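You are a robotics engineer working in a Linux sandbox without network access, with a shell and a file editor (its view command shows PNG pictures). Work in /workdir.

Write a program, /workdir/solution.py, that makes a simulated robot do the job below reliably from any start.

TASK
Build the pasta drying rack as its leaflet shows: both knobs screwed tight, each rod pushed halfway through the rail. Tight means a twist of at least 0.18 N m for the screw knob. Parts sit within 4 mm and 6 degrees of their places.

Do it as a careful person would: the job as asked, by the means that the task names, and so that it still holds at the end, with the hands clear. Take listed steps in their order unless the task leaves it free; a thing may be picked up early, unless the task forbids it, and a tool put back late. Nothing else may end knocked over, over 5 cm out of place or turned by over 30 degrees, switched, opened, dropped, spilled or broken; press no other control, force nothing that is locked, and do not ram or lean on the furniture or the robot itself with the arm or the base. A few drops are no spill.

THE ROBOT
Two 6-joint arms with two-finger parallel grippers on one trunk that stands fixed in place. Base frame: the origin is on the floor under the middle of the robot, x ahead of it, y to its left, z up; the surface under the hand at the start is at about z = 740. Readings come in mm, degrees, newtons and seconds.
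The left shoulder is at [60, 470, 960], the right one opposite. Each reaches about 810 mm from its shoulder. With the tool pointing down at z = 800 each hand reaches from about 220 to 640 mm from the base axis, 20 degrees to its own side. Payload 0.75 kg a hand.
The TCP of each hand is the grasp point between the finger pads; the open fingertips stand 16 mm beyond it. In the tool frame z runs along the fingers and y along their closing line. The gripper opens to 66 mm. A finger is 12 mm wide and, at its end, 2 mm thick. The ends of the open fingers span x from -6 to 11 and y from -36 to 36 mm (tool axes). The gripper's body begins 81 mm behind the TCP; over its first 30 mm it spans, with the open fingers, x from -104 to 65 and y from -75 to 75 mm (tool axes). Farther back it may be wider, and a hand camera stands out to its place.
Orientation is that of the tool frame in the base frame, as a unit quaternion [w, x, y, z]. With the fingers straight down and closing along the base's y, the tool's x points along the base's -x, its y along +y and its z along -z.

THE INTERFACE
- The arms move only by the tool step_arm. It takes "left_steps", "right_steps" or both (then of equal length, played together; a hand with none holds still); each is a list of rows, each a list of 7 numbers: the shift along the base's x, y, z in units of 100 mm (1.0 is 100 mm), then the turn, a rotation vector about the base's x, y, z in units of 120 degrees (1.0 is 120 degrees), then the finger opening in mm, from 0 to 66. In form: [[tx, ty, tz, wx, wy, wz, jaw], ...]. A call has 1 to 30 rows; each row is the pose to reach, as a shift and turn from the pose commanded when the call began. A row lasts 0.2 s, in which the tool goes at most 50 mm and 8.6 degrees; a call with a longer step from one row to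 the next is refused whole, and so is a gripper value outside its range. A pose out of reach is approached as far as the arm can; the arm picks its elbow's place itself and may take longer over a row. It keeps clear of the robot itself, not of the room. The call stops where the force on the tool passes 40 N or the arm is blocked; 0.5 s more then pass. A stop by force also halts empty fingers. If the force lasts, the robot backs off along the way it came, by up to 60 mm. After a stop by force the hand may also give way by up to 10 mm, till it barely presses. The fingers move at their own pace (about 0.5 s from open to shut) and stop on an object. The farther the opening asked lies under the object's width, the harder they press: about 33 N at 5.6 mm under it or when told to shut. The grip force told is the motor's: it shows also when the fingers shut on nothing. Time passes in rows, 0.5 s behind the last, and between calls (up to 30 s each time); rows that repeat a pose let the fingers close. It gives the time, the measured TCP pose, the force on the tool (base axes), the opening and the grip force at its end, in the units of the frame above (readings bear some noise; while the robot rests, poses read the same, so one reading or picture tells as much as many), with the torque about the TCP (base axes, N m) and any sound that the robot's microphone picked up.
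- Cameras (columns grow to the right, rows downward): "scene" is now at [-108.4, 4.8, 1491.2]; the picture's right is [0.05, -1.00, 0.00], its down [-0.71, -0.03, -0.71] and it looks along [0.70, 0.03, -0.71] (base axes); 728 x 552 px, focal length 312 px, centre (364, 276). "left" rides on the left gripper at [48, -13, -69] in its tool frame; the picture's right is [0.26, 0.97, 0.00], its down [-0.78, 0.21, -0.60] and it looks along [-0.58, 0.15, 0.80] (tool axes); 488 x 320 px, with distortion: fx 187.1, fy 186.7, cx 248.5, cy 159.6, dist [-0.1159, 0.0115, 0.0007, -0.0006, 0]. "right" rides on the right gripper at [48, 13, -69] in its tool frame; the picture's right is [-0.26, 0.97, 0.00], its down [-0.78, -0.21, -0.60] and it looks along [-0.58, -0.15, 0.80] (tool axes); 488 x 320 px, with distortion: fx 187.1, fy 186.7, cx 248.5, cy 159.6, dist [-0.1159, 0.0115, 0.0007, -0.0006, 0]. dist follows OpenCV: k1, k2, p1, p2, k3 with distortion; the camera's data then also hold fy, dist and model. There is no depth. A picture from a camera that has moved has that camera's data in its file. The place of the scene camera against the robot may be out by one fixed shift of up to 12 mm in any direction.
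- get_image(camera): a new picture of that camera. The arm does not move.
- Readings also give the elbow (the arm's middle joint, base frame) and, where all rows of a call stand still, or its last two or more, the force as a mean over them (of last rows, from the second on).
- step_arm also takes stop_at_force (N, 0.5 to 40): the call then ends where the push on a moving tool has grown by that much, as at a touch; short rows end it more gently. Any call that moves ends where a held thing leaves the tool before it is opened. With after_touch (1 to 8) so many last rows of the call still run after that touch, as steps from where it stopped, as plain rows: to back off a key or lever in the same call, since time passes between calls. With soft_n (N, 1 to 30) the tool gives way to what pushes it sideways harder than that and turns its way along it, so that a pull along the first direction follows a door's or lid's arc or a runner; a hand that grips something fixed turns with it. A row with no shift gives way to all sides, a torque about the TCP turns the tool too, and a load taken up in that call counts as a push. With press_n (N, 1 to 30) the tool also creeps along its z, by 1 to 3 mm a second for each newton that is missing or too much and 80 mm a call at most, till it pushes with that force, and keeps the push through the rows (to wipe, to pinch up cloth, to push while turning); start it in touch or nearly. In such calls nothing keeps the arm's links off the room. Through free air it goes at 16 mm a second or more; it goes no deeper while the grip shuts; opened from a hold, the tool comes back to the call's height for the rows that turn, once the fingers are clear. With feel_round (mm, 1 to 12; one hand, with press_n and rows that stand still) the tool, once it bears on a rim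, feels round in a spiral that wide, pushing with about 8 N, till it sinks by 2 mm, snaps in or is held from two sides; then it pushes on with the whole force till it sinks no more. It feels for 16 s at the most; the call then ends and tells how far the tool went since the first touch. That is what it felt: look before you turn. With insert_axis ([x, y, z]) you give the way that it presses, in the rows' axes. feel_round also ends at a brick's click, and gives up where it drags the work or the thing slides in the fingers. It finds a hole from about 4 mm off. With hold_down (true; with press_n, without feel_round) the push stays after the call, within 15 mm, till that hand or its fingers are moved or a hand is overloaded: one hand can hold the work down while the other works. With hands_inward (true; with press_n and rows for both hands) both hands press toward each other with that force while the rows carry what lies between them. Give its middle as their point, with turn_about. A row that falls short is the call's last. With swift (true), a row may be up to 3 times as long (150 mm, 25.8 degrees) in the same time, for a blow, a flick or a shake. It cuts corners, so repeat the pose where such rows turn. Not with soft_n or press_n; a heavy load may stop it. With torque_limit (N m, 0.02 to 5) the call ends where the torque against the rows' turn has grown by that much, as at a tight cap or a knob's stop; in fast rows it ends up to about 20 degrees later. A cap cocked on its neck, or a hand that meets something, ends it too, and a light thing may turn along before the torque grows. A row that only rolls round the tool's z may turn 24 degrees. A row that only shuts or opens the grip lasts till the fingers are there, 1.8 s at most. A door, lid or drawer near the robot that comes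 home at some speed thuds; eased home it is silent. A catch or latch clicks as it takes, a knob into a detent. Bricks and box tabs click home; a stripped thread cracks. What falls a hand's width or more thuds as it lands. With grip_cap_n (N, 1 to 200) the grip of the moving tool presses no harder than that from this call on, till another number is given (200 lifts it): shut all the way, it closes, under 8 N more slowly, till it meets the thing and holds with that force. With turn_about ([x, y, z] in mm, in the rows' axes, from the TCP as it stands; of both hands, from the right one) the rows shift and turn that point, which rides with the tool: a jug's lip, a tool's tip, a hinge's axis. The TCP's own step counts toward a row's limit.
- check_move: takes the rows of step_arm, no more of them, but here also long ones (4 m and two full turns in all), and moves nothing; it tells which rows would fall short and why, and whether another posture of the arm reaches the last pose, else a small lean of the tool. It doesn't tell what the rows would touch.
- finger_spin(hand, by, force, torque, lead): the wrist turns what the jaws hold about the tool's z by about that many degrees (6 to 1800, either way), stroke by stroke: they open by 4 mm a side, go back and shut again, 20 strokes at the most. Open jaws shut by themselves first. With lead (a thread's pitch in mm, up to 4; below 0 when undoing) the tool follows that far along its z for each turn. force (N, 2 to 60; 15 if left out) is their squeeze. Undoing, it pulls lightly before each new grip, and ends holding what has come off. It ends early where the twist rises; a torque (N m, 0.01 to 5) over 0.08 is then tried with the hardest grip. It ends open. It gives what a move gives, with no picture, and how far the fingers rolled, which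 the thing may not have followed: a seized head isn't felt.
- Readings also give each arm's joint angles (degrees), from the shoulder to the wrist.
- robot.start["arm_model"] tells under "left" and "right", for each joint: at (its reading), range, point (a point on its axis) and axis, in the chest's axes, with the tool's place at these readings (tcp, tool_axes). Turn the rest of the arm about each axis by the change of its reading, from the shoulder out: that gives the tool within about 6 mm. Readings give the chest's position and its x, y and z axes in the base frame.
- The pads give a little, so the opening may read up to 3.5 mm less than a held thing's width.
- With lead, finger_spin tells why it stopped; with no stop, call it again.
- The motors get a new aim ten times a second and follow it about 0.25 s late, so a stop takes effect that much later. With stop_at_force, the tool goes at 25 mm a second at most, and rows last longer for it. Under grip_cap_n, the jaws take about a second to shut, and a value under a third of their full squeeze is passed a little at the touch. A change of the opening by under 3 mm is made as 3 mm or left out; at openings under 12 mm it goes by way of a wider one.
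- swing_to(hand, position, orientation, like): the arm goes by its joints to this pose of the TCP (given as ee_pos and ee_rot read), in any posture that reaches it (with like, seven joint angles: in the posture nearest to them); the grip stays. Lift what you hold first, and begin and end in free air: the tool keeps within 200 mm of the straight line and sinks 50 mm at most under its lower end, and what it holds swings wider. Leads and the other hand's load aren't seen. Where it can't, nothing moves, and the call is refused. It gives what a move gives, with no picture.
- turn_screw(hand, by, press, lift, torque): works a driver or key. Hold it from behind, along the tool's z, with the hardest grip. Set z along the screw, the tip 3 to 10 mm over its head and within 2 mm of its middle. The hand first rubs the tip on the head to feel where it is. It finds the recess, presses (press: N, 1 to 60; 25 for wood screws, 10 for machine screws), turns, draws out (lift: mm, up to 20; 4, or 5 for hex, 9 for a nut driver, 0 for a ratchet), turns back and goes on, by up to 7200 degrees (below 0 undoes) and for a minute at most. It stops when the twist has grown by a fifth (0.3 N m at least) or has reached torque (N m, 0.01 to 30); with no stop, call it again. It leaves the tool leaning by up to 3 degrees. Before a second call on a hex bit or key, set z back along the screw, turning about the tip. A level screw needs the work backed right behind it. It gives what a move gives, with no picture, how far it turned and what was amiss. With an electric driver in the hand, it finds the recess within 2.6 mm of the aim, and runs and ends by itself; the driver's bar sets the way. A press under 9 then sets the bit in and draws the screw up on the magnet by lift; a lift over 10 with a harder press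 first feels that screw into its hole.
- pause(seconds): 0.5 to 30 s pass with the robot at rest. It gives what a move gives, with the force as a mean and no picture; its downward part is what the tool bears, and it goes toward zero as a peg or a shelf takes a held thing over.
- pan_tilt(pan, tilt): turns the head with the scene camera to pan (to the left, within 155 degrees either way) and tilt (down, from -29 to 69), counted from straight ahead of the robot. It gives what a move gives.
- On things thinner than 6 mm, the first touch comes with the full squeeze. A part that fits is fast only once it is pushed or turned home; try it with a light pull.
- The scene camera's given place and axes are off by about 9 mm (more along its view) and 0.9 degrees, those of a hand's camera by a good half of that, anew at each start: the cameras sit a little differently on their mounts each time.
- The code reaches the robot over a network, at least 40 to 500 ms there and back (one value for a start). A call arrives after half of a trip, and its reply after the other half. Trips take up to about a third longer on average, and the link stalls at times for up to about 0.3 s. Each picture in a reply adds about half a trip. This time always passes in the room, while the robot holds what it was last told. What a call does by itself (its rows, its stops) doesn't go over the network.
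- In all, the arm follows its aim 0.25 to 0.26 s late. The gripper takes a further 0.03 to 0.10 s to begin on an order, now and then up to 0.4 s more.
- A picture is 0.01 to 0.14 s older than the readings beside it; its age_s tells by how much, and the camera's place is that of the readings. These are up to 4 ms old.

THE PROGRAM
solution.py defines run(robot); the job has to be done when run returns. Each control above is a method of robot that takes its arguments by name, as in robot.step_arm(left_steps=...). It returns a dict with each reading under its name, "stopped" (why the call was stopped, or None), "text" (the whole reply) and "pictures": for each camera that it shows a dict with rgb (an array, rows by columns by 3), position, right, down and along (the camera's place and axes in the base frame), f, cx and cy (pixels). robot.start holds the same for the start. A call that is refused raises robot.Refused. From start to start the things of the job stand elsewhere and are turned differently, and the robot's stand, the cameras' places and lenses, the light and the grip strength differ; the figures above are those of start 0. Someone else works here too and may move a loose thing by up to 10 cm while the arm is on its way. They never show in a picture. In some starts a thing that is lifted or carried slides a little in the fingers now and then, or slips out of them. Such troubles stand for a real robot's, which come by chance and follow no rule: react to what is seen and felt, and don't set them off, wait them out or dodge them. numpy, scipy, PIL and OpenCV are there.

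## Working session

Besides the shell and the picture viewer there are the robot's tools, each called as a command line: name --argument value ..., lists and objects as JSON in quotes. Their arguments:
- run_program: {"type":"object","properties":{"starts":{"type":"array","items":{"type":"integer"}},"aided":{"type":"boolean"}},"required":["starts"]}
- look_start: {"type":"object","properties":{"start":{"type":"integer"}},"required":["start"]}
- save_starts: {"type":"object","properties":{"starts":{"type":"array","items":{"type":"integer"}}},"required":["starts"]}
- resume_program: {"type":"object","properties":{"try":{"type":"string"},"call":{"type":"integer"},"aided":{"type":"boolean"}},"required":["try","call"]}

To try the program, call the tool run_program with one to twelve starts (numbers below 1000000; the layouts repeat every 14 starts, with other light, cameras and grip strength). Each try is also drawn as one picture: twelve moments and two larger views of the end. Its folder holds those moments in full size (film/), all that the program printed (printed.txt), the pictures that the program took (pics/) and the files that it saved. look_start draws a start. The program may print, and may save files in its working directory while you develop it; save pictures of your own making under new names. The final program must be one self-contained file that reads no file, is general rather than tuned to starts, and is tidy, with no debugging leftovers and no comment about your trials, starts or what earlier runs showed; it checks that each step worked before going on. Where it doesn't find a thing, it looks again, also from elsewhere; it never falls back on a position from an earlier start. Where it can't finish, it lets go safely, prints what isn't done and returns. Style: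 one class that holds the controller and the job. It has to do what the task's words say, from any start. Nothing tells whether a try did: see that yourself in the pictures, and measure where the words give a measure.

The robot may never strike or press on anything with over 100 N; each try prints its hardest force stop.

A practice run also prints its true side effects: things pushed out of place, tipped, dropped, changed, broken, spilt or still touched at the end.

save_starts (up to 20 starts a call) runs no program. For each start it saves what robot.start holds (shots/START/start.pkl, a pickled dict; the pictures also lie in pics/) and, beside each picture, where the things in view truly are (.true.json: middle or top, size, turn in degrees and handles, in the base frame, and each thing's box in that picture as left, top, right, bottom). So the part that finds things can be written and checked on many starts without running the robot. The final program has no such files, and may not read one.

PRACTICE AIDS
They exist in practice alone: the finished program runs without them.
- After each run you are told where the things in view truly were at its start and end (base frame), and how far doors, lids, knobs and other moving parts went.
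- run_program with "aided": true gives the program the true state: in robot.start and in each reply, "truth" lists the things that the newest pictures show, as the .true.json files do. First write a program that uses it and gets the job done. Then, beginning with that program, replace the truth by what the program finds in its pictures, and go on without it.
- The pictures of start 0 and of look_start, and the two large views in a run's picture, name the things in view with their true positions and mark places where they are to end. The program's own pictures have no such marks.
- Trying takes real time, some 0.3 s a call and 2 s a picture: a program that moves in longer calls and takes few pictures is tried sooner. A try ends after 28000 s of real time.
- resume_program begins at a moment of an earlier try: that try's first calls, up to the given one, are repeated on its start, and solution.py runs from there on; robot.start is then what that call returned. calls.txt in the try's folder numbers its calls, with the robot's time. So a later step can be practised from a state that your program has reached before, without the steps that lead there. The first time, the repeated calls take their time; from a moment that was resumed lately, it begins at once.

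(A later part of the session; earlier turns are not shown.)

View /workdir/dev/m.png

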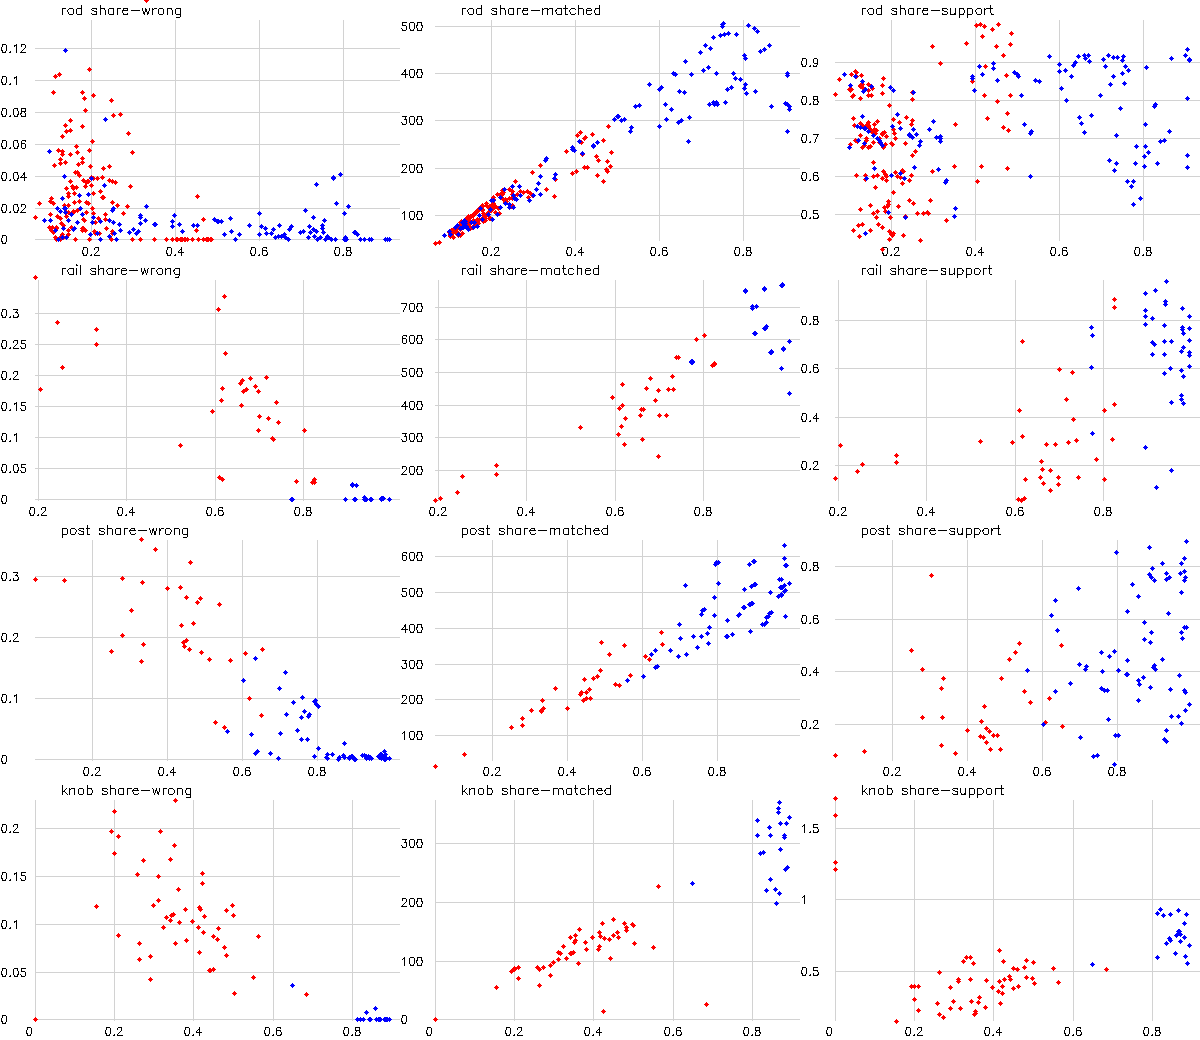

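```bash
cd /workdir; ls; ls src dev; wc -l src/*.py
```

```text
dev
pics
runs
shots
solution.py
src
start0
dev:
all0.png
all1.png
ba.py
build.py
cal.pkl
cal2.pkl
cand0.pkl
cand1.pkl
carve.pkl
crop.py
e1.py
e10.py
e2.py
e3.py
e4.py
e5.py
e6.py
e7.py
e8.py
e9.py
ed.py
fingers.pkl
fr.py
g0.png
g11.png
g7.png
harness.py
kin.py
lg.sh
lib0.py
lib1.py
m.png
m2.png
m3.png
meas.pkl
mont.py
o1
o2
off.py
proto.py
rep.py
rep_11_8.pkl
rep_8_11.pkl
rep_8_7.pkl
rep_9_0.pkl
rep_9_13.pkl
rep_9_3.pkl
rep_9_5.pkl
resume.py
sil.pkl
sm.sh
src_020
state0.pkl
state11.pkl
state7.pkl
t1.py
t10.py
t11.py
t12.py
t13.py
t14.py
t15.py
t16.py
t17.py
t18.py
t19.py
t2.py
t20.py
t21.py
t22.py
t23.py
t24.py
t25.py
t26.py
t27.py
t28.py
t29.py
t3.py
t30.py
t31.py
t32.py
t33.py
t34.py
t35.py
t36.py
t37.py
t38.py
t39.py
t4.py
t40.py
t41.py
t42.py
t5.py
t6.py
t7.py
t8.py
t9.py
tab.py
tab2.py
v.py
vr.py

src:
a_geom.py
b_see.py
c_move.py
d_job.py
e_base.py
f_hand.py
g_build.py
z_run.py
  388 src/a_geom.py
  370 src/b_see.py
  224 src/c_move.py
  125 src/d_job.py
   63 src/e_base.py
  201 src/f_hand.py
  190 src/g_build.py
   86 src/z_run.py
 1647 total
```

```bash
cd /workdir; cat src/a_geom.py
```

```text
"""Builds the pasta drying rack: posts, rail, knobs, then rods.

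Lengths are in mm and angles in degrees. A pose is a 4x4 matrix, a twist a shift and a
rotation vector. One Kalman filter holds the arms' and cameras' errors and the pose of every
part; it is fed by fitting the parts' outlines to the edges in the pictures.
"""
from types import SimpleNamespace

import cv2
import numpy as np
from scipy.sparse.csgraph import dijkstra
from scipy.spatial.transform import Rotation

DEG = np.pi / 180
X, Y, Z = AXES = np.eye(3)
TABLE = 740.0
HANDS = ("left", "right")
SIDE = {"left": 1, "right": -1}
OTHER = {"left": "right", "right": "left"}
OPEN, PAD = 66.0, 9 * Z
PLATFORM = (np.array([[1, 0, 0, -110], [0, 1, 0, 0], [0, 0, 1, TABLE], [0, 0, 0, 1]]), np.array([290, 700, 95]))


class Setback(Exception):
    """A step did not work out and has to be tried afresh."""


def cheapest(plans):
    return min(filter(None, plans), key=lambda plan: plan.cost, default=None)


# ---------------------------------------------------------------- poses

def unit(v):
    return v / np.maximum(np.linalg.norm(v, axis=-1, keepdims=True), 1e-9)


def pose(shift=(0, 0, 0), turn=(0, 0, 0)):
    """Pose(s) from a shift and a rotation vector."""
    shift, turn = np.broadcast_arrays(np.asarray(shift, float), np.asarray(turn, float))
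    T = np.zeros(shift.shape[:-1] + (4, 4))
    R = Rotation.from_rotvec(turn.reshape(-1, 3) * DEG).as_matrix()
    T[..., :3, :3] = R.reshape(shift.shape + (3,))
    T[..., :3, 3] = shift
    T[..., 3, 3] = 1
    return T


def about(axis, angle):
    """Turn(s) about one axis."""
    return pose(turn=np.multiply.outer(angle, axis))


def turns(axis, n):
    return about(axis, np.arange(n) * 360 / n)


def twist(T):
    return np.r_[T[:3, 3], Rotation.from_matrix(T[:3, :3]).as_rotvec() / DEG]


def nudge(d):
    return pose(d[..., :3], d[..., 3:])


def inv(T):
    return np.linalg.inv(T)


def carry(T, points):
    """Points (n, 3) moved by pose(s) T."""
    return points @ np.swapaxes(T[..., :3, :3], -1, -2) + T[..., None, :3, 3]


def adjoint(T):
    """Maps a twist in the frame T to the same twist in the outer frame."""
    R = T[:3, :3]
    return np.block([[R, np.cross(T[:3, 3], R.T).T * DEG], [np.zeros((3, 3)), R]])


def gap(A, B):
    """Distance and angle between two poses."""
    d = twist(inv(A) @ B)
    return np.linalg.norm(d[:3]), np.linalg.norm(d[3:])


# ---------------------------------------------------------------- the arm

SHOULDER = {h: np.array([60.0, 470.0 * SIDE[h], 960.0]) for h in HANDS}
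UPPER_ARM, FOREARM, WRIST = np.array([59.55, 0, 300]), 300.0, 199.7
JOINT_RANGE = np.array([[-170, 170], [-95, 67], [18, 165], [-170, 170], [10, 113], [-170, 170]])
HOME = np.array([10.0, -20, 90, 0, 90, 0])
JOINT_AXIS = (2, 1, 1, 0, 1, 0)

# Standard deviations: joint offsets and their give under gravity, what these leave unexplained,
# the noise of a camera's pose, and the error of an outline.
JOINT_ERRORS = [1.2, 1.2, 1.2, 3, 3, 3, 0.01, 0.6, 0.5, 0.4, 0.4, 0.01]
SAG = np.array([0, 1.6, 0.6, 0.2, 0.2, 0])
FRICTION = np.array([0.17, 0.3, 0.15, 0.15, 0.2, 0.3])
LOAD_FRICTION = np.array([0, 0.9, 0.35, 0.1, 0.1, 0])
STIFFNESS = np.array([2.0, 3.0, 3.0, 0.5, 1.0, 0.5])
WOBBLE = [0.4, 0.4, 0.4, 0.1, 0.1, 0.1]
SHOT = [0.15, 0.15, 0.15, 0.06, 0.06, 0.06]
MODEL_ERROR = [0.15, 0.15, 0.15, 0.06, 0.06, 0.06]


def joint_signs(hand):
    s = -SIDE[hand]
    return np.array([s, 1, 1, s, 1, s])


def links(hand, q):
    """Frames behind each of the six joints, and the tool's, for joint angles q (..., 6)."""
    angles = (q - [0, 0, 90, 0, 0, 0]) * joint_signs(hand)
    offsets = (SHOULDER[hand], 0 * X, UPPER_ARM, 0 * X, FOREARM * X, 0 * X)
    frames, T = [], np.eye(4)
    for j, offset in enumerate(offsets):
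        T = T @ pose(offset, np.multiply.outer(angles[..., j], AXES[JOINT_AXIS[j]]))
        frames.append(T)
    return np.stack(frames + [T @ pose(WRIST * X, 90 * Y)], -3)


def tool_pose(hand, q):
    return links(hand, q)[..., 6, :, :]


def joint_twists(hand, F):
    """The twist that a degree of each joint makes, for the frames F."""
    return np.transpose([adjoint(F[j])[:, 3 + JOINT_AXIS[j]] for j in range(6)]) * joint_signs(hand)


def joint_angles(hand, T):
    """Joint angles for tool pose(s) T, elbow up and wrist bent down; NaN out of reach."""
    w = T[..., :3, 3] - WRIST * T[..., :3, 2] - SHOULDER[hand]
    d, a = np.linalg.norm(w, axis=-1), np.linalg.norm(UPPER_ARM)
    crank = np.arctan2(UPPER_ARM[0], UPPER_ARM[2])
    with np.errstate(invalid="ignore"):
        lift = np.arcsin(w[..., 2] / d) + np.arccos((a * a + d * d - FOREARM**2) / (2 * a * d))
        bend = np.arccos((a * a + FOREARM**2 - d * d) / (2 * a * FOREARM))
    arm = np.stack([np.arctan2(w[..., 1], w[..., 0]), np.pi / 2 - lift - crank,
                    np.pi - bend + crank], -1) / DEG
    known = np.nan_to_num(arm)
    M = inv(about(Z, known[..., 0]) @ about(Y, known[..., 1] + known[..., 2] - 90))
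    M = M @ T @ about(Y, -90)
    wrist = np.stack([np.arctan2(M[..., 1, 0], -M[..., 2, 0]),
                      np.arccos(np.clip(M[..., 0, 0], -1, 1)),
                      np.arctan2(M[..., 0, 1], M[..., 0, 2])], -1) / DEG
    return np.concatenate([arm, wrist], -1) * joint_signs(hand)


def loads(hand, q):
    """Gravity's torque on each joint, in parts of its largest."""
    F = links(hand, q)
    masses = [(1, UPPER_ARM * 0.7, 0.8), (2, 150 * X, 0.7), (6, -110 * Z, 1.0)]
    torque = np.zeros(np.shape(q))
    for link, centre, kg in masses:
        at = carry(F[..., link, :, :], centre[None])[..., 0, :]
        for j in range(min(link, 5) + 1):
            lever = np.cross(at - F[..., j, :3, 3], -Z)
            torque[..., j] += kg * (lever * F[..., j, :3, JOINT_AXIS[j]]).sum(-1)
    return torque * joint_signs(hand) / [1, 1100, 500, 90, 90, 90]


def chain(a, b, ra, rb, n):
    """A row of balls (x, y, z, radius)."""
    return np.linspace([*a, ra], [*b, rb], n)


def hand_balls(hand, opening):
    """Balls that cover the gripper, in the tool frame."""
    finger = np.vstack([chain((2.5 + 2.5 * s, 2, 13), (2.5 + 17 * s, 16, -53), 4.5, 12.5, 11) for s in (-1, 1)]
                       + [chain((-8, 19, -65), (8, 19, -65), 14.5, 14.5, 2)])
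    finger[:, 1] += opening / 2
    body = [(-80, 0, -103, 28), (-48, 0, -112, 26), (-5, 50, -100, 30), (-5, -50, -100, 30),
            (0, 0, -110, 36), (0, 0, -150, 38), (0, 0, -195, 40), (48, -13 * SIDE[hand], -92, 20)]
    return np.vstack([finger, finger * [1, -1, 1, 1], body])


# ---------------------------------------------------------------- the parts

WOOD, SLATE, BROWN, STEEL, HOLE, BARE = range(6)
SOCKET_X, SOCKET_FLOOR, COLLAR_TOP = 130.0, 18.0, 40.0
POST_HEIGHT, STUD_TOP = 150.0, 185.0
RAIL_HEIGHT, HOLE_PITCH = 24.0, 32.0
KNOB_SEAT, THREAD, STROKE, TIGHT = POST_HEIGHT + RAIL_HEIGHT, 6.0, 300.0, 0.27
ROD_HALF = 110.0
BENCH, BENCH_SKEW, TRAIL = 360 + 25j, -10.0, 140.0


def outline(centre, tangent, face1, face2, radius, material, flat=False):
    """Rows that describe points on a rounded edge between two faces, or on a flat marking."""
    columns = np.broadcast_arrays(centre, tangent, face1, face2, np.array([radius, material, flat]))
    return np.hstack(columns).astype(float)


def box_outline(centre, half, radius, material):
    rows = []
    for a in range(3):
        length = half[a] - radius - 1.5
        along = np.linspace(-length, length, int(np.clip(length / 1.5, 7, 40)))[:, None] * AXES[a]
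        for s, t in ((1, 1), (1, -1), (-1, 1), (-1, -1)):
            n1, n2 = s * AXES[a - 1], t * AXES[a - 2]
            corner = centre + (n1 + n2) * (np.array(half) - radius)
            rows.append(outline(corner + along, AXES[a], n1, n2, radius, material))
    return np.vstack(rows)


def circle(axis, n):
    """Radial and tangent directions round an axis."""
    radial = turns(axis, n)[:, :3, :3] @ np.roll(axis, 1)
    return radial, np.cross(axis, radial)


def cylinder_outline(axis, low, high, radius, rounding, material, n):
    along = np.linspace(low + rounding + 1, high - rounding - 1, int(np.clip((high - low) / 3, 3, 40)))
    rows = [outline(along[:, None] * axis, axis, 0 * X, 0 * X, radius, material)]
    radial, tangent = circle(axis, n)
    for end, s in ((low, -1), (high, 1)):
        rim = (end - s * rounding) * axis + (radius - rounding) * radial
        rows.append(outline(rim, tangent, s * axis, radial, rounding, material))
    return np.vstack(rows)


def hole_outline(centre, normal, radius, n):
    radial, tangent = circle(normal, n)
    return outline(centre + radius * radial, tangent, normal, -radial, 0, HOLE, True)


def collar_outline(x):
    along = np.linspace(-13, 13, 9)[:, None]
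    return np.vstack([outline([x, 0, 39.8] + 17.6 * n + along * np.cross(Z, n), np.cross(Z, n),
                              Z, n, 0, STEEL, True) for n in (X, Y, -X, -Y)])


def lattice(xs, ys, zs):
    return np.stack(np.meshgrid(xs, ys, zs), -1).reshape(-1, 3).astype(float)


def hold(width, opening, frames, point, tilts, pad=PAD):
    """Tool poses that pinch at a point of each frame, closing along its y, tilted from its -z."""
    tools = pose(point) @ about(Y, 180.0 - np.array(tilts)) @ pose(-pad)
    return SimpleNamespace(width=width, opening=opening, grips=(frames[:, None] @ tools).reshape(-1, 4, 4))


# For each kind of part: how many there are, boxes that hold it, balls that cover it, points inside
# it, the ways it can lie on the table (the first is the usual one), the ways to hold it, and its
# outline.
SHAPES = {
    "base": SimpleNamespace(
        count=1, material=SLATE, inset=1,
        boxes=[((0, 0, 10), (155, 55, 8))] + [((s * SOCKET_X, 0, 29), (17.8, 17.8, 11)) for s in (-1, 1)],
        balls=np.zeros((0, 4)),
        inside=lattice(np.linspace(-149, 149, 9), (-49, -32, 32, 49), [9]),
        lies=[pose()],
        holds=[hold(35, 56, turns(Z, 4), 33 * Z, range(0, 71, 10))],
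        outline=np.vstack([box_outline(10 * Z, (155, 55, 8), 2.5, SLATE),
                           collar_outline(SOCKET_X), collar_outline(-SOCKET_X)])),
    "rod": SimpleNamespace(
        count=7, material=WOOD, inset=2.5,
        boxes=[((0, 0, 0), (ROD_HALF, 6, 6))],
        balls=chain(-104 * X, 104 * X, 7, 7, 17),
        inside=lattice(np.linspace(-107, 107, 15), (-1.5, 1.5), [1]),
        lies=[pose(18 * Z), pose(6 * Z), pose(22 * Z)],
        stands=[pose(6 * Z)], axis=0 * X,
        holds=[hold(12, 22, turns(Z, 2)[k:k + 1], (-45, 0, -2), range(5, 36, 5)) for k in (0, 1)]
        + [hold(12, 22, turns(Z, 2), (0, 0, -2), range(-45, 46, 15))],
        outline=cylinder_outline(X, -ROD_HALF, ROD_HALF, 6, 1.5, WOOD, 16)),
    "rail": SimpleNamespace(
        count=1, material=WOOD, inset=1,
        boxes=[((0, 0, 0), (148, 13, 12))],
        balls=chain(-137 * X, 137 * X, 16, 16, 15),
        inside=lattice(np.linspace(-143, 143, 9), (-7, 7), (-5, 7)),
        lies=[pose(12 * Z), pose(13 * Z, 90 * X)],
        stands=[pose(12 * Z)], axis=0 * X,
        holds=[hold(25, 46, np.concatenate(turns(X, 4)[:, None] @ turns(Z, 2)), (-15, 0, 2), range(-30, 51, 10))],
        outline=np.vstack([box_outline(0 * Z, (148, 13, 12), 0.3, WOOD)]
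                          + [hole_outline(s * SOCKET_X * X + 12 * n, n, 3.5, 8) for s in (-1, 1) for n in (Z, -Z)]
                          + [hole_outline(k * HOLE_PITCH * X + 12 * n, n, 6.2, 12) for k in range(-3, 4) for n in (Y, -Y)])),
    "post": SimpleNamespace(
        count=2, material=WOOD, inset=1,
        boxes=[((0, 0, 75), (13, 13, 75)), ((0, 0, 167.5), (3, 3, 17.5))],
        balls=chain(14 * Z, 172 * Z, 17, 16, 9),
        inside=lattice((-7, 7), (-7, 7), np.linspace(6, 144, 8)),
        lies=[pose(), pose((-75, 0, 13), 90 * Y)],
        stands=[pose()], axis=0 * X,
        holds=[hold(26, 50, turns(Z, 4), 126 * Z, range(-30, 61, 10)),
               hold(6, 36, turns(Z, 36), 170 * Z, range(30, 76, 5))],
        outline=box_outline(75 * Z, (13, 13, 75), 1.2, WOOD)),
    "knob": SimpleNamespace(
        count=2, material=BROWN, inset=4.5,
        boxes=[((0, 0, 22), (16, 16, 6)), ((0, 0, 8), (10, 10, 8))],
        balls=np.array([[0, 0, 16, 18.0]]),
        inside=np.vstack([12 * circle(Z, 12)[0] + 22 * Z, 5 * circle(Z, 6)[0] + 10 * Z, [25 * Z]]),
        lies=[pose(), pose(28 * Z, 180 * X), pose((-15, 0, 9.5), 70 * Y)],
        stands=[pose(), pose((-15, 0, 9.5), 70 * Y)], axis=Z,
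        holds=[hold(32, 52, turns(Z, 24), 22 * Z, tilts, 4 * Z) for tilts in (range(0, 61, 15), range(120, 151, 15))],
        outline=np.vstack([cylinder_outline(Z, 16, 28, 15.4, 2.5, BROWN, 36),
                           cylinder_outline(Z, 0, 17, 10, 1.3, BROWN, 24)])),
}


# ---------------------------------------------------------------- pictures

def camera_pose(picture):
    R = np.transpose([picture["right"], picture["down"], picture["along"]])
    return pose(picture["position"], Rotation.from_matrix(R).as_rotvec() / DEG)


def project(lens, points):
    """Pixels of points in the camera's frame."""
    xy = points[..., :2] / np.maximum(points[..., 2:], 1.0)
    r2 = np.minimum((xy**2).sum(-1, keepdims=True), 9)
    k1, k2, p1, p2, k3 = lens.dist
    p = np.array([p2, p1])
    xy = xy * (1 + r2 * (k1 + r2 * (k2 + r2 * k3)) + 2 * (xy @ p)[..., None]) + r2 * p
    return xy * lens.focal + lens.centre


def in_picture(lens, points, border=4):
    uv = project(lens, points)
    inside = ((uv > border) & (uv < lens.size - 1 - border)).all(-1)
    return inside & (points[..., 2] > 15) & (points[..., 2] > 0.4 * np.linalg.norm(points, axis=-1))


def looks_like(material, colour):
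    """Whether white-balanced colours can belong to a material."""
    r, g, b = np.moveaxis(colour, -1, 0)
    light = (r + g + b) / 3
    yellow, red = (g - b) / (3 * light + 0.1), (r - g) / (3 * light + 0.1)
    if material == WOOD:
        return (yellow > 0.11 - 0.075 * light) & (red > 0.035) & (r > 0.15)
    if material == BROWN:
        return (red > 0.03) & (red < yellow + 0.1) & (yellow < 0.12 - 0.09 * light) & (light < 0.75)
    if material == BARE:
        return (np.abs(red) < 0.025) & (np.abs(yellow) < 0.035) & (light > 0.6)
    return (np.abs(red + 0.01) < 0.06) & (np.abs(yellow) < 0.08) & (light < 0.5)


def sample(image, uv):
    return cv2.remap(image, uv.astype(np.float32), None, cv2.INTER_CUBIC, borderMode=cv2.BORDER_REPLICATE)


def edge_candidates(image, uv, normal, material, reach):
    """Up to four edges of the right kind along each outward normal, in pixels from uv."""
    s = np.arange(-reach - 3, reach + 3.01, 0.5)
    line = uv[:, None] + s[:, None] * normal[:, None]
    profile = sum(sample(image, line + k * normal[:, None, ::-1] * [-1, 1]) for k in (-1, 0, 1)) / 3
    step, inner, outer = profile[:, 6:-2] - profile[:, 2:-6], profile[:, :-8], profile[:, 8:]
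    rise, strength = step.mean(-1), np.linalg.norm(step, axis=-1)
    wood_in, wood_out = looks_like(WOOD, inner), looks_like(WOOD, outer)
    warm_in, warm_out = ((c[..., 0] - c[..., 2]) / (c.sum(-1) + 0.1) for c in (inner, outer))
    fits = np.choose(material[:, None], [
        (wood_in | (warm_in > 0.06) & (warm_out < 0.035)) & ~wood_out,
        looks_like(SLATE, inner) & ~wood_out & (rise > 0.12),
        ((warm_in > 0.03) | (inner.mean(-1) < 0.15)) & (rise > 0.05 + 0.15 * inner.mean(-1)),
        ~wood_in & looks_like(SLATE, outer) & (rise < -0.08),
        wood_in & (rise < -0.25 * inner.mean(-1))])
    a, b, c = strength[:, :-2], strength[:, 1:-1], strength[:, 2:]
    peak = (b > a) & (b >= c) & (b > 0.1) & fits[:, 1:-1]
    found = np.where(peak, s[5:-5] + 0.25 * (a - c) / np.minimum(a - 2 * b + c, -1e-6), 1e3)
    nearest = np.argsort(np.abs(found), axis=1)[:, :4]
    return np.take_along_axis(found, nearest, 1), np.take_along_axis(np.sign(rise[:, 1:-1]), nearest, 1)


def rays(lens):
    """Directions, in the camera's frame, of every second pixel."""
    uv = lattice(*(np.arange(0, n, 2) + 0.5 for n in lens.size), [0])[:, :2]
    xy = (uv - lens.centre) / lens.focal
    for _ in range(25):
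        xy += (uv - project(lens, np.c_[xy, np.ones(len(xy))] * 10)) / lens.focal
    return unit(np.c_[xy, np.ones(len(xy))])


def hidden(points, eye, boxes, balls):
    """Which lines of sight from points (..., 3) to the eye meet a box or a ball."""
    ray = eye - points
    length = np.linalg.norm(ray, axis=-1, keepdims=True)
    ray = ray / length
    along = ray @ balls[:, :3].T - (ray * points).sum(-1, keepdims=True)
    away = (balls[:, :3]**2).sum(-1) - 2 * points @ balls[:, :3].T + (points**2).sum(-1, keepdims=True)
    along_ray = np.clip(along, 0, length - 12)
    blocked = (away - along_ray * (2 * along - along_ray) < balls[:, 3]**2).any(-1)
    for T, half in boxes:
        start, d = (points - T[:3, 3]) @ T[:3, :3], ray @ T[:3, :3] + 1e-9
        enter = ((-np.sign(d) * half - start) / d).max(-1)
        leave = ((np.sign(d) * half - start) / d).min(-1)
        blocked |= (leave > np.maximum(enter, 0.5)) & (enter < length[..., 0])
    return blocked
```

```bash
cd /workdir; cat src/b_see.py
```

```text
class PastaRack:
    """The controller and the job."""

    def __init__(self, robot):
        self.robot = robot
        self.rng = np.random.default_rng(0)
        self.nodes, self.P = {}, np.zeros((0, 0))
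        self.lens, self.white, self.fixtures = {}, {}, {"platform": PLATFORM}
        self.aim, self.jaw = {}, {hand: OPEN for hand in HANDS}
        self.heading = {hand: np.ones(6, int) for hand in HANDS}
        self.trim = {hand: np.zeros((2, 6)) for hand in HANDS}
        self.seats, self.tight, self.suspects, self.bench = {}, set(), set(), pose()
        self.q, self.opening, self.errors, self.visited = {}, {}, {}, {hand: [HOME] for hand in HANDS}
        for hand in HANDS:
            self.add(hand + " stand", None, pose(SHOULDER[hand]), [5, 5, 5, 0.3, 0.3, 0.01])
            self.add(hand, hand + " stand", pose(), WOBBLE)
            self.errors[hand] = self.add(hand + " joints", None, None, JOINT_ERRORS)
            self.errors[hand].value = np.zeros(12)
        self.read(robot.start)
        for hand in HANDS:
            self.mount(hand, robot.start["pictures"][hand])

    # ------------------------------------------------------------ the filter

    def add(self, name, parent, T, sigma, kind=None):
        """Enters a frame into the filter, or enters it anew, with fresh uncertainty."""
        if name in self.nodes:
            slot = self.nodes[name].slot
        else:
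            slot = slice(len(self.P), len(self.P) + len(sigma))
            self.P = np.pad(self.P, (0, len(sigma)))
        self.P[slot], self.P[:, slot] = 0, 0
        self.P[slot, slot] = np.diag(np.square(sigma)) if np.ndim(sigma) == 1 else sigma
        self.nodes[name] = SimpleNamespace(parent=parent, T=T, slot=slot, kind=kind)
        return self.nodes[name]

    def mount(self, camera, picture):
        T = camera_pose(picture)
        self.lens[camera] = SimpleNamespace(
            focal=np.array([picture["f"], picture.get("fy", picture["f"])]),
            centre=np.array([picture["cx"], picture["cy"]]) - 0.5,
            dist=picture.get("dist", np.zeros(5)), size=np.array(picture["rgb"].shape[1::-1]),
            noise=1 if camera in HANDS else 3)
        if camera in HANDS:
            self.lens[camera].mount = inv(tool_pose(camera, self.q[camera])) @ T
            self.add(camera + " camera", camera, self.lens[camera].mount, [4, 4, 9, 0.5, 0.5, 0.5])
        else:
            self.add(camera + " camera", None, T, [8, 8, 16, 0.8, 0.8, 0.8])

    def read(self, reply):
        self.reply = reply
        for hand in HANDS:
            w, *xyz = reply[hand + "_ee_rot"]
            told = pose(reply[hand + "_ee_pos"], Rotation.from_quat([*xyz, w]).as_rotvec() / DEG)
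            self.locate(hand, np.delete(np.array(reply[hand + "_joint angles"], float), 2), 0.035, told)
            self.opening[hand] = reply[hand + "_gripper_width"]

    def locate(self, hand, q, sigma, told):
        """Takes in joint angles of some accuracy, refined by the tool's pose as it is told."""
        F = links(hand, q)
        weight = np.array([10, 10, 10, 15, 15, 15])
        J = adjoint(inv(F[6])) @ joint_twists(hand, F) * weight[:, None]
        q = q + np.linalg.solve(J.T @ J + np.eye(6) / sigma**2, J.T @ (twist(inv(F[6]) @ told) * weight))
        node, keep = self.nodes[hand], np.exp(-np.linalg.norm(q - self.q.get(hand, q)) / 80)
        node.T = nudge(keep * twist(node.T))
        self.P[node.slot] *= keep
        self.P[:, node.slot] *= keep
        self.P[node.slot, node.slot] += (1 - keep**2) * np.diag(np.square(WOBBLE))
        self.q[hand] = q

    def true_angles(self, hand, q):
        offset, give = self.errors[hand].value.reshape(2, 6)
        return q + offset + give * loads(hand, q)

    def true_links(self, hand, q):
        stand = self.nodes[hand + " stand"].T @ pose(-SHOULDER[hand])
        F = stand @ links(hand, self.true_angles(hand, q))
        F[..., 6, :, :] = F[..., 6, :, :] @ self.nodes[hand].T
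        return F

    def where(self, name):
        if name is None:
            return np.eye(4)
        if name in HANDS:
            return self.true_links(name, self.q[name])[6]
        return self.where(self.nodes[name].parent) @ self.nodes[name].T

    def sensitivity(self, name):
        """How a frame moves, as a twist in the base frame, with each entry of the state."""
        if name is None:
            return np.zeros((6, len(self.P)))
        node = self.nodes[name]
        G = self.sensitivity(node.parent)
        G[:, node.slot] += adjoint(self.where(name))
        if name in HANDS:
            J = joint_twists(name, self.true_links(name, self.q[name]))
            G[:, self.errors[name].slot] = np.hstack([J, J * loads(name, self.q[name])])
        return G

    def relative(self, name, viewer):
        """A frame's pose in another one, and how that pose moves with the state."""
        T = self.where(name)
        G = adjoint(inv(T)) @ (self.sensitivity(name) - self.sensitivity(viewer))
        return inv(self.where(viewer)) @ T, G

    def doubt(self, name, viewer):
        G = self.relative(name, viewer)[1]
        return G @ self.P @ G.T

    def fuse(self, name, viewer, measured, information, gradient):
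        """Iterated Kalman update with a measurement of one frame's pose in another."""
        total = np.zeros(len(self.P))
        for _ in range(3):
            T, G = self.relative(name, viewer)
            gain = self.P @ G.T @ inv(np.eye(6) + information @ G @ self.P @ G.T)
            step = gain @ (gradient + information @ (G @ total - twist(inv(measured) @ T))) - total
            total += step
            for node in self.nodes.values():
                if node.T is None:
                    node.value += step[node.slot]
                else:
                    node.T = node.T @ nudge(step[node.slot])
        self.P -= gain @ information @ G @ self.P
        self.P = (self.P + self.P.T) / 2

    # ------------------------------------------------------------ seeing

    def parts(self, kind=None):
        return [n for n, node in self.nodes.items() if node.kind and kind in (None, node.kind)]

    def loose(self, kind=None):
        return [n for n in self.parts(kind) if self.nodes[n].parent is None]

    def mounted(self, kind=None):
        return [n for n in self.parts(kind) if self.nodes[n].parent not in (None, *HANDS)]

    def boxes(self, names, grow=0.0):
        return [(T @ pose(centre), np.add(half, grow)) for n in names for T in [self.where(n)]
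                for centre, half in SHAPES[self.nodes[n].kind].boxes]

    def balls(self, hand, q=None, opening=None, load=None):
        """Balls that cover an arm at joint angles q, and those of its load (in the tool frame)."""
        F = self.true_links(hand, self.q[hand] if q is None else q)
        tool = hand_balls(hand, self.opening[hand] if opening is None else opening)
        groups = [(1, np.vstack([chain(0 * X, 300 * Z, 50, 35, 6), [*UPPER_ARM, 50]])), (2, chain(0 * X, 250 * X, 50, 42, 6)),
                  (6, tool if load is None else np.vstack([tool, load]))]
        centres = np.concatenate([carry(F[..., k, :, :], b[:, :3]) for k, b in groups], -2)
        radii = np.concatenate([b[:, 3] for _, b in groups])
        return np.concatenate([centres, np.broadcast_to(radii[:, None], centres[..., :1].shape)], -1)

    def photo(self, camera):
        """A picture, white-balanced on the bare table."""
        picture = self.robot.get_image(camera=camera)["pictures"][camera]
        if camera in HANDS:
            self.locate(camera, self.q[camera], 0.3, camera_pose(picture) @ inv(self.lens[camera].mount))
        elif camera not in self.lens:
            self.mount(camera, picture)
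        self.add("shot", camera + " camera", pose(), SHOT)
        view = SimpleNamespace(lens=self.lens[camera], T=self.where("shot"),
                               balls=np.vstack([self.balls(h) for h in HANDS]))
        table = lattice(np.arange(240, 760, 15), np.arange(-400, 500, 15), [TABLE])
        table = carry(inv(view.T), table[~hidden(table, view.T[:3, 3], self.boxes(self.parts(), 10), view.balls)])
        u, v = project(view.lens, table[in_picture(view.lens, table)]).astype(int).T
        if len(u) > 60 or camera not in self.white:
            colours = picture["rgb"][v, u].astype(np.float32)
            self.white[camera] = np.median(colours[colours.sum(1) >= np.median(colours.sum(1))], 0)
        view.image = picture["rgb"] / self.white[camera]
        return view

    def surroundings(self, but=None):
        """The boxes of the parts, and of the wooden ones, against which wood shows no edge."""
        names = [n for n in self.parts() if n != but]
        return self.boxes(names, 1.5), self.boxes([n for n in names if SHAPES[self.nodes[n].kind].material == WOOD], 0.5)

    def contour(self, view, kind, T, surroundings):
        """The visible outline of a part at pose T, and how its pixels move outward with that pose."""
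        shape, seen_from = SHAPES[kind], inv(view.T) @ T
        rows = np.vstack([shape.outline, shape.outline[shape.outline[:, 14] == 0]])
        centre, tangent, face1, face2 = rows[:, :12].reshape(-1, 4, 3).transpose(1, 0, 2)
        sight = unit(inv(seen_from)[:3, 3] - centre)
        out = unit(np.cross(tangent, sight))
        out[len(shape.outline):] *= -1
        flat = rows[:, 14] == 1
        out[flat] = face2[flat]
        keep = np.minimum((out * face1).sum(1), (out * face2).sum(1)) >= 0
        facing = np.array([(sight * face1).sum(1), (sight * face2).sum(1)])
        keep &= (np.abs(facing).max(0) > 0.1) | ~face1.any(1)
        # Seen at a grazing angle, the slate mirrors the table.
        keep &= (facing.max(0) > 0.25) | (rows[:, 13] != SLATE)
        keep[flat] = facing[0, flat] > 0.25
        points = centre + rows[:, 12:13] * out
        keep &= in_picture(view.lens, carry(seen_from, points))
        own = [(T @ pose(c), np.subtract(half, shape.inset)) for c, half in shape.boxes]
        eye, spots, (solid, wooden) = view.T[:3, 3], carry(T, points[keep]), surroundings
        backed = hidden(spots, 11 * spots - 10 * eye, wooden, view.balls[:0]) & (rows[keep, 13] <= SLATE)
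        keep[keep] = ~hidden(spots, eye, solid + own, view.balls) & ~backed
        points, tangent, out = points[keep], tangent[keep], out[keep]
        uv, ahead, beside = (project(view.lens, carry(seen_from, points + d))
                             for d in (0, 0.1 * tangent, 0.1 * out))
        normal = unit((ahead - uv)[:, ::-1] * [1, -1])
        normal *= np.sign((normal * (beside - uv)).sum(1))[:, None]
        weight = np.minimum(1, 10 * np.linalg.norm(ahead - uv, axis=1))
        moved = project(view.lens, carry(seen_from @ nudge(0.01 * np.eye(6)), points))
        return uv, normal, rows[keep, 13].astype(int), weight, ((moved - uv) * normal).sum(-1).T / 0.01

    @staticmethod
    def temper(view, information, count):
        """A factor that allows for the likeness of neighbouring points' errors, and for the outline's."""
        return inv((1 + count / 50) * view.lens.noise**2 * np.eye(6) + information @ np.diag(np.square(MODEL_ERROR)))

    def fit(self, view, kind, start, doubt, surroundings, x=np.zeros(6), limit=30):
        """Fits a part's outline to a picture, given a pose with this covariance and a first guess."""
        prior, reach, spread = inv(doubt + 1e-6 * np.eye(6)), None, 0
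        for _ in range(6):
            T = start @ nudge(x)
            uv, normal, material, weight, J = self.contour(view, kind, T, surroundings)
            if len(uv) < 8:
                return SimpleNamespace(T=start, shown=0, matched=0, share=0, wrong=0, score=0, spread=spread, shift=0)
            first = reach is None
            if first:
                spread = np.sqrt(((J @ doubt) * J).sum(1).max())
                reach = np.clip(3 * spread, 3, limit)
            found, polarity = edge_candidates(view.image, uv, normal, material, int(reach))
            d = np.zeros(8)
            if first:
                guesses = self.rng.multivariate_normal(np.zeros(6), doubt, int(50 * reach), method="eigh")
                guesses *= min(1, reach / spread / 2.5)
                guesses[0] = 0
                miss = np.abs((guesses @ J.T)[..., None] - found).min(-1)
                score = np.exp(-miss**2 / (0.03 * reach**2 + 1)) @ weight
                d[:6] = guesses[(score - 0.1 * ((guesses @ prior) * guesses).sum(1)).argmax()]
            for k in range(7):
                pick = np.abs(found - (J @ d[:6])[:, None]).argmin(1)[:, None]
                K = np.c_[J, np.ones(len(J)), np.take_along_axis(polarity, pick, 1)]
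                offset = np.take_along_axis(found, pick, 1)[:, 0]
                miss = offset - K @ d
                w = np.clip(1 - (miss / max(1.3, 0.45 * reach * 0.8**k))**2, 0, 1)**2 * weight / 0.4**2
                A, b = K.T @ (w[:, None] * K) + np.diag([0] * 6 + [16, 10]), K.T @ (w * offset)
                d = np.linalg.solve(A + np.pad(prior, (0, 2)), b - np.r_[prior @ x, 0, 0])
            x = x + d[:6]
            if reach <= 3 and not first:
                break
            reach = max(3, reach / 2.5)
        good = np.abs(offset - K @ d) < 1
        across = (J @ d[:6])[:, None, None] + np.array([[-2.0], [2.0]])
        inner, outer = sample(view.image, uv[:, None] + across * normal[:, None]).transpose(1, 0, 2)
        wrong = (~good & (material == SHAPES[kind].material) & ~looks_like(SHAPES[kind].material, inner)
                 & (np.linalg.norm(inner - outer, axis=1) < 0.3 * outer.mean(1)) & (inner.mean(1) > 0.3))
        # The edges' brightness bias is eliminated.
        bias = A[:6, 6:] @ inv(A[6:, 6:])
        A, b = A[:6, :6] - bias @ A[6:, :6], b[:6] - bias @ b[6:]
        temper = self.temper(view, A, good.sum())
        shown = max((good | (material == SHAPES[kind].material)).sum(), 1)
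        return SimpleNamespace(T=start @ nudge(x), about=T, information=temper @ A, gradient=temper @ b,
                               shown=shown, matched=good.sum(), share=good.sum() / shown, wrong=wrong.sum() / shown,
                               score=good.sum() - wrong.sum() - 0.5 * x @ prior @ x, spread=spread, shift=np.abs(J @ x).max(),
                               surprise=np.sqrt(x @ prior @ x), uv=uv, good=good, miss=offset - K @ d, bad=wrong, material=material)

    def track(self, view, names, play):
        """Updates the filter with these parts' outlines in the newest picture.

        For some parts, play holds the covariance of a shift that they may have made, along with
        all that is mounted on them.
        """
        results, shifts = {}, np.zeros_like(self.P)
        for name, covariance in play.items():
            shifts[self.nodes[name].slot, self.nodes[name].slot] = covariance
        for name in names:
            G = self.relative(name, "shot")[1]
            still, doubt = G @ self.P @ G.T, G @ (self.P + shifts) @ G.T
            given = (view, self.nodes[name].kind, self.where(name), doubt, self.surroundings(name))
            fit = self.fit(*given)
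            for guess in self.rng.multivariate_normal(np.zeros(6), doubt, int(min(2 * fit.spread, 30)), method="eigh"):
                if fit.share < 0.8 or fit.wrong > 0.04:
                    fit = max(fit, self.fit(*given, guess, 12), key=lambda f: f.score)
            fit.seen = (fit.matched >= 10 + fit.shift / 2 and fit.share > min(0.35 + 0.03 * fit.shift, 0.65)
                        and fit.wrong < 0.12 and fit.surprise < 7)
            if fit.seen:
                pull = fit.gradient + fit.information @ twist(inv(self.where(name)) @ fit.about)
                stayed, moved = (pull @ S @ np.linalg.solve(M, pull) - np.linalg.slogdet(M)[1]
                                 for S in (still, doubt) for M in [np.eye(6) + fit.information @ S])
                fit.moved = moved > stayed + 3
                if fit.moved:
                    made = shifts * G.any(0)
                    self.P, shifts = self.P + made, shifts - made
                self.fuse(name, "shot", inv(view.T) @ fit.about, fit.information, fit.gradient)
                view.T = self.where("shot")
            results[name] = fit
        return results

    def look(self, camera, names=None, play={}):
        view = self.photo(camera)
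        if self.mounted():
            play = {"base 1": self.resting(self.where("base 1"), 2, spin=1), **play}
        view.fits = self.track(view, self.parts() if names is None else names, play)
        return view

    def evidence(self, view, material, known):
        """For each pixel, how much it speaks for a part of this material that isn't known yet."""
        eye = view.T[:3, 3]
        far = eye + 2000 * rays(view.lens) @ view.T[:3, :3].T

        def covered(boxes, balls):
            mask = np.concatenate([hidden(chunk, eye, boxes, balls) for chunk in np.array_split(far, 20)])
            mask = mask.reshape(view.lens.size[::-1] // 2).astype(np.uint8)
            return cv2.resize(mask, tuple(view.lens.size), interpolation=cv2.INTER_NEAREST) > 0

        alike = [n for n in known if SHAPES[self.nodes[n].kind].material != SLATE]
        dark = [] if material == WOOD else [box for n, box in self.fixtures.items() if n.startswith(("platform", "rest"))]
        value = np.where(looks_like(BARE, view.image), -1.5, -0.3)
        value[covered(self.boxes(known, 2), view.balls[:0])] = 0
        value[looks_like(material, view.image)] = 1
        value[covered(self.boxes(alike, 3) + dark, view.balls)] = 0
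        return cv2.GaussianBlur(value, (0, 0), 0.7)

    def search(self, kind, views, count, lies):
        """Poses of up to so many parts of a kind that these pictures show and the filter lacks."""
        shape, known = SHAPES[kind], self.parts()
        maps = [self.evidence(view, shape.material, known) for view in views]

        def support(points):
            total = 0
            for view, value in zip(views, maps):
                local = carry(inv(view.T), points.reshape(-1, 3))
                uv = np.clip(project(view.lens, local).round().astype(int), 0, view.lens.size - 1)
                total = total + value[uv[:, 1], uv[:, 0]] * in_picture(view.lens, local, 0)
            return total.reshape(points.shape[:-1])

        guesses = []
        for lie in lies:
            spots = lattice(np.arange(190, 820, 3), np.arange(-600, 700, 3), [TABLE])
            spots = spots[np.argsort(-support(spots + carry(lie, shape.inside).mean(0)))[:2500]]
            x = np.c_[np.repeat(spots, 12, 0), self.rng.uniform(-180, 180, 12 * len(spots))]
            for spread in (3, 2, 1, 1):
                T = pose(x[:, :3], x[:, 3:] * Z) @ lie
                score = support(carry(T, shape.inside)).mean(1)
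                cell = np.round(np.c_[x[:, :2] / 12, x[:, 3] % 180 / 20])
                order = np.argsort(-score)
                best = order[np.sort(np.unique(cell[order], axis=0, return_index=True)[1])[:300]]
                x = np.vstack([x[best], np.repeat(x[best], 20, 0)
                               + spread * self.rng.normal(size=(20 * len(best), 4)) * [1, 1, 0, 1.5]])
            guesses += [(score[k], T[k]) for k in best if score[k] > 0.3]

        def clash(A, B, within):
            a, b = carry(A, shape.inside), carry(B, shape.inside)
            return (np.linalg.norm(a[:, None] - b, axis=-1).min(1) < within).mean() > 0.4

        tried, fitted = [], []
        for _, T in sorted(guesses, key=lambda g: -g[0]):
            if len(tried) < 5 + 3 * count and not any(clash(T, other, 8) for other in tried):
                tried.append(T)
                for view in views + views:
                    fit = self.fit(view, kind, T, self.resting(T, 2.5), self.surroundings())
                    T = fit.T if fit.share > 0.45 else T
                fits = [self.fit(view, kind, T, self.resting(T, 2.5), self.surroundings()) for view in views]
                if max(f.share * (f.matched >= 20) for f in fits) > 0.6:
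                    fitted.append((sum(1.5 * f.matched - 0.5 * f.shown for f in fits), T))
        found = []
        for score, T in sorted(fitted, key=lambda g: -g[0]):
            if score > 0 and len(found) < count and not any(clash(T, other, 14) for other in found):
                found.append(T)
        return found

    @staticmethod
    def resting(T, sigma, level=0.05, spin=None):
        """Covariance, in its own frame, of a part that lies on the table at about this pose."""
        turn = np.kron(np.eye(2), T[:3, :3].T)
        return turn @ np.diag(np.square([sigma, sigma, level, level, level, spin or sigma])) @ turn.T
```

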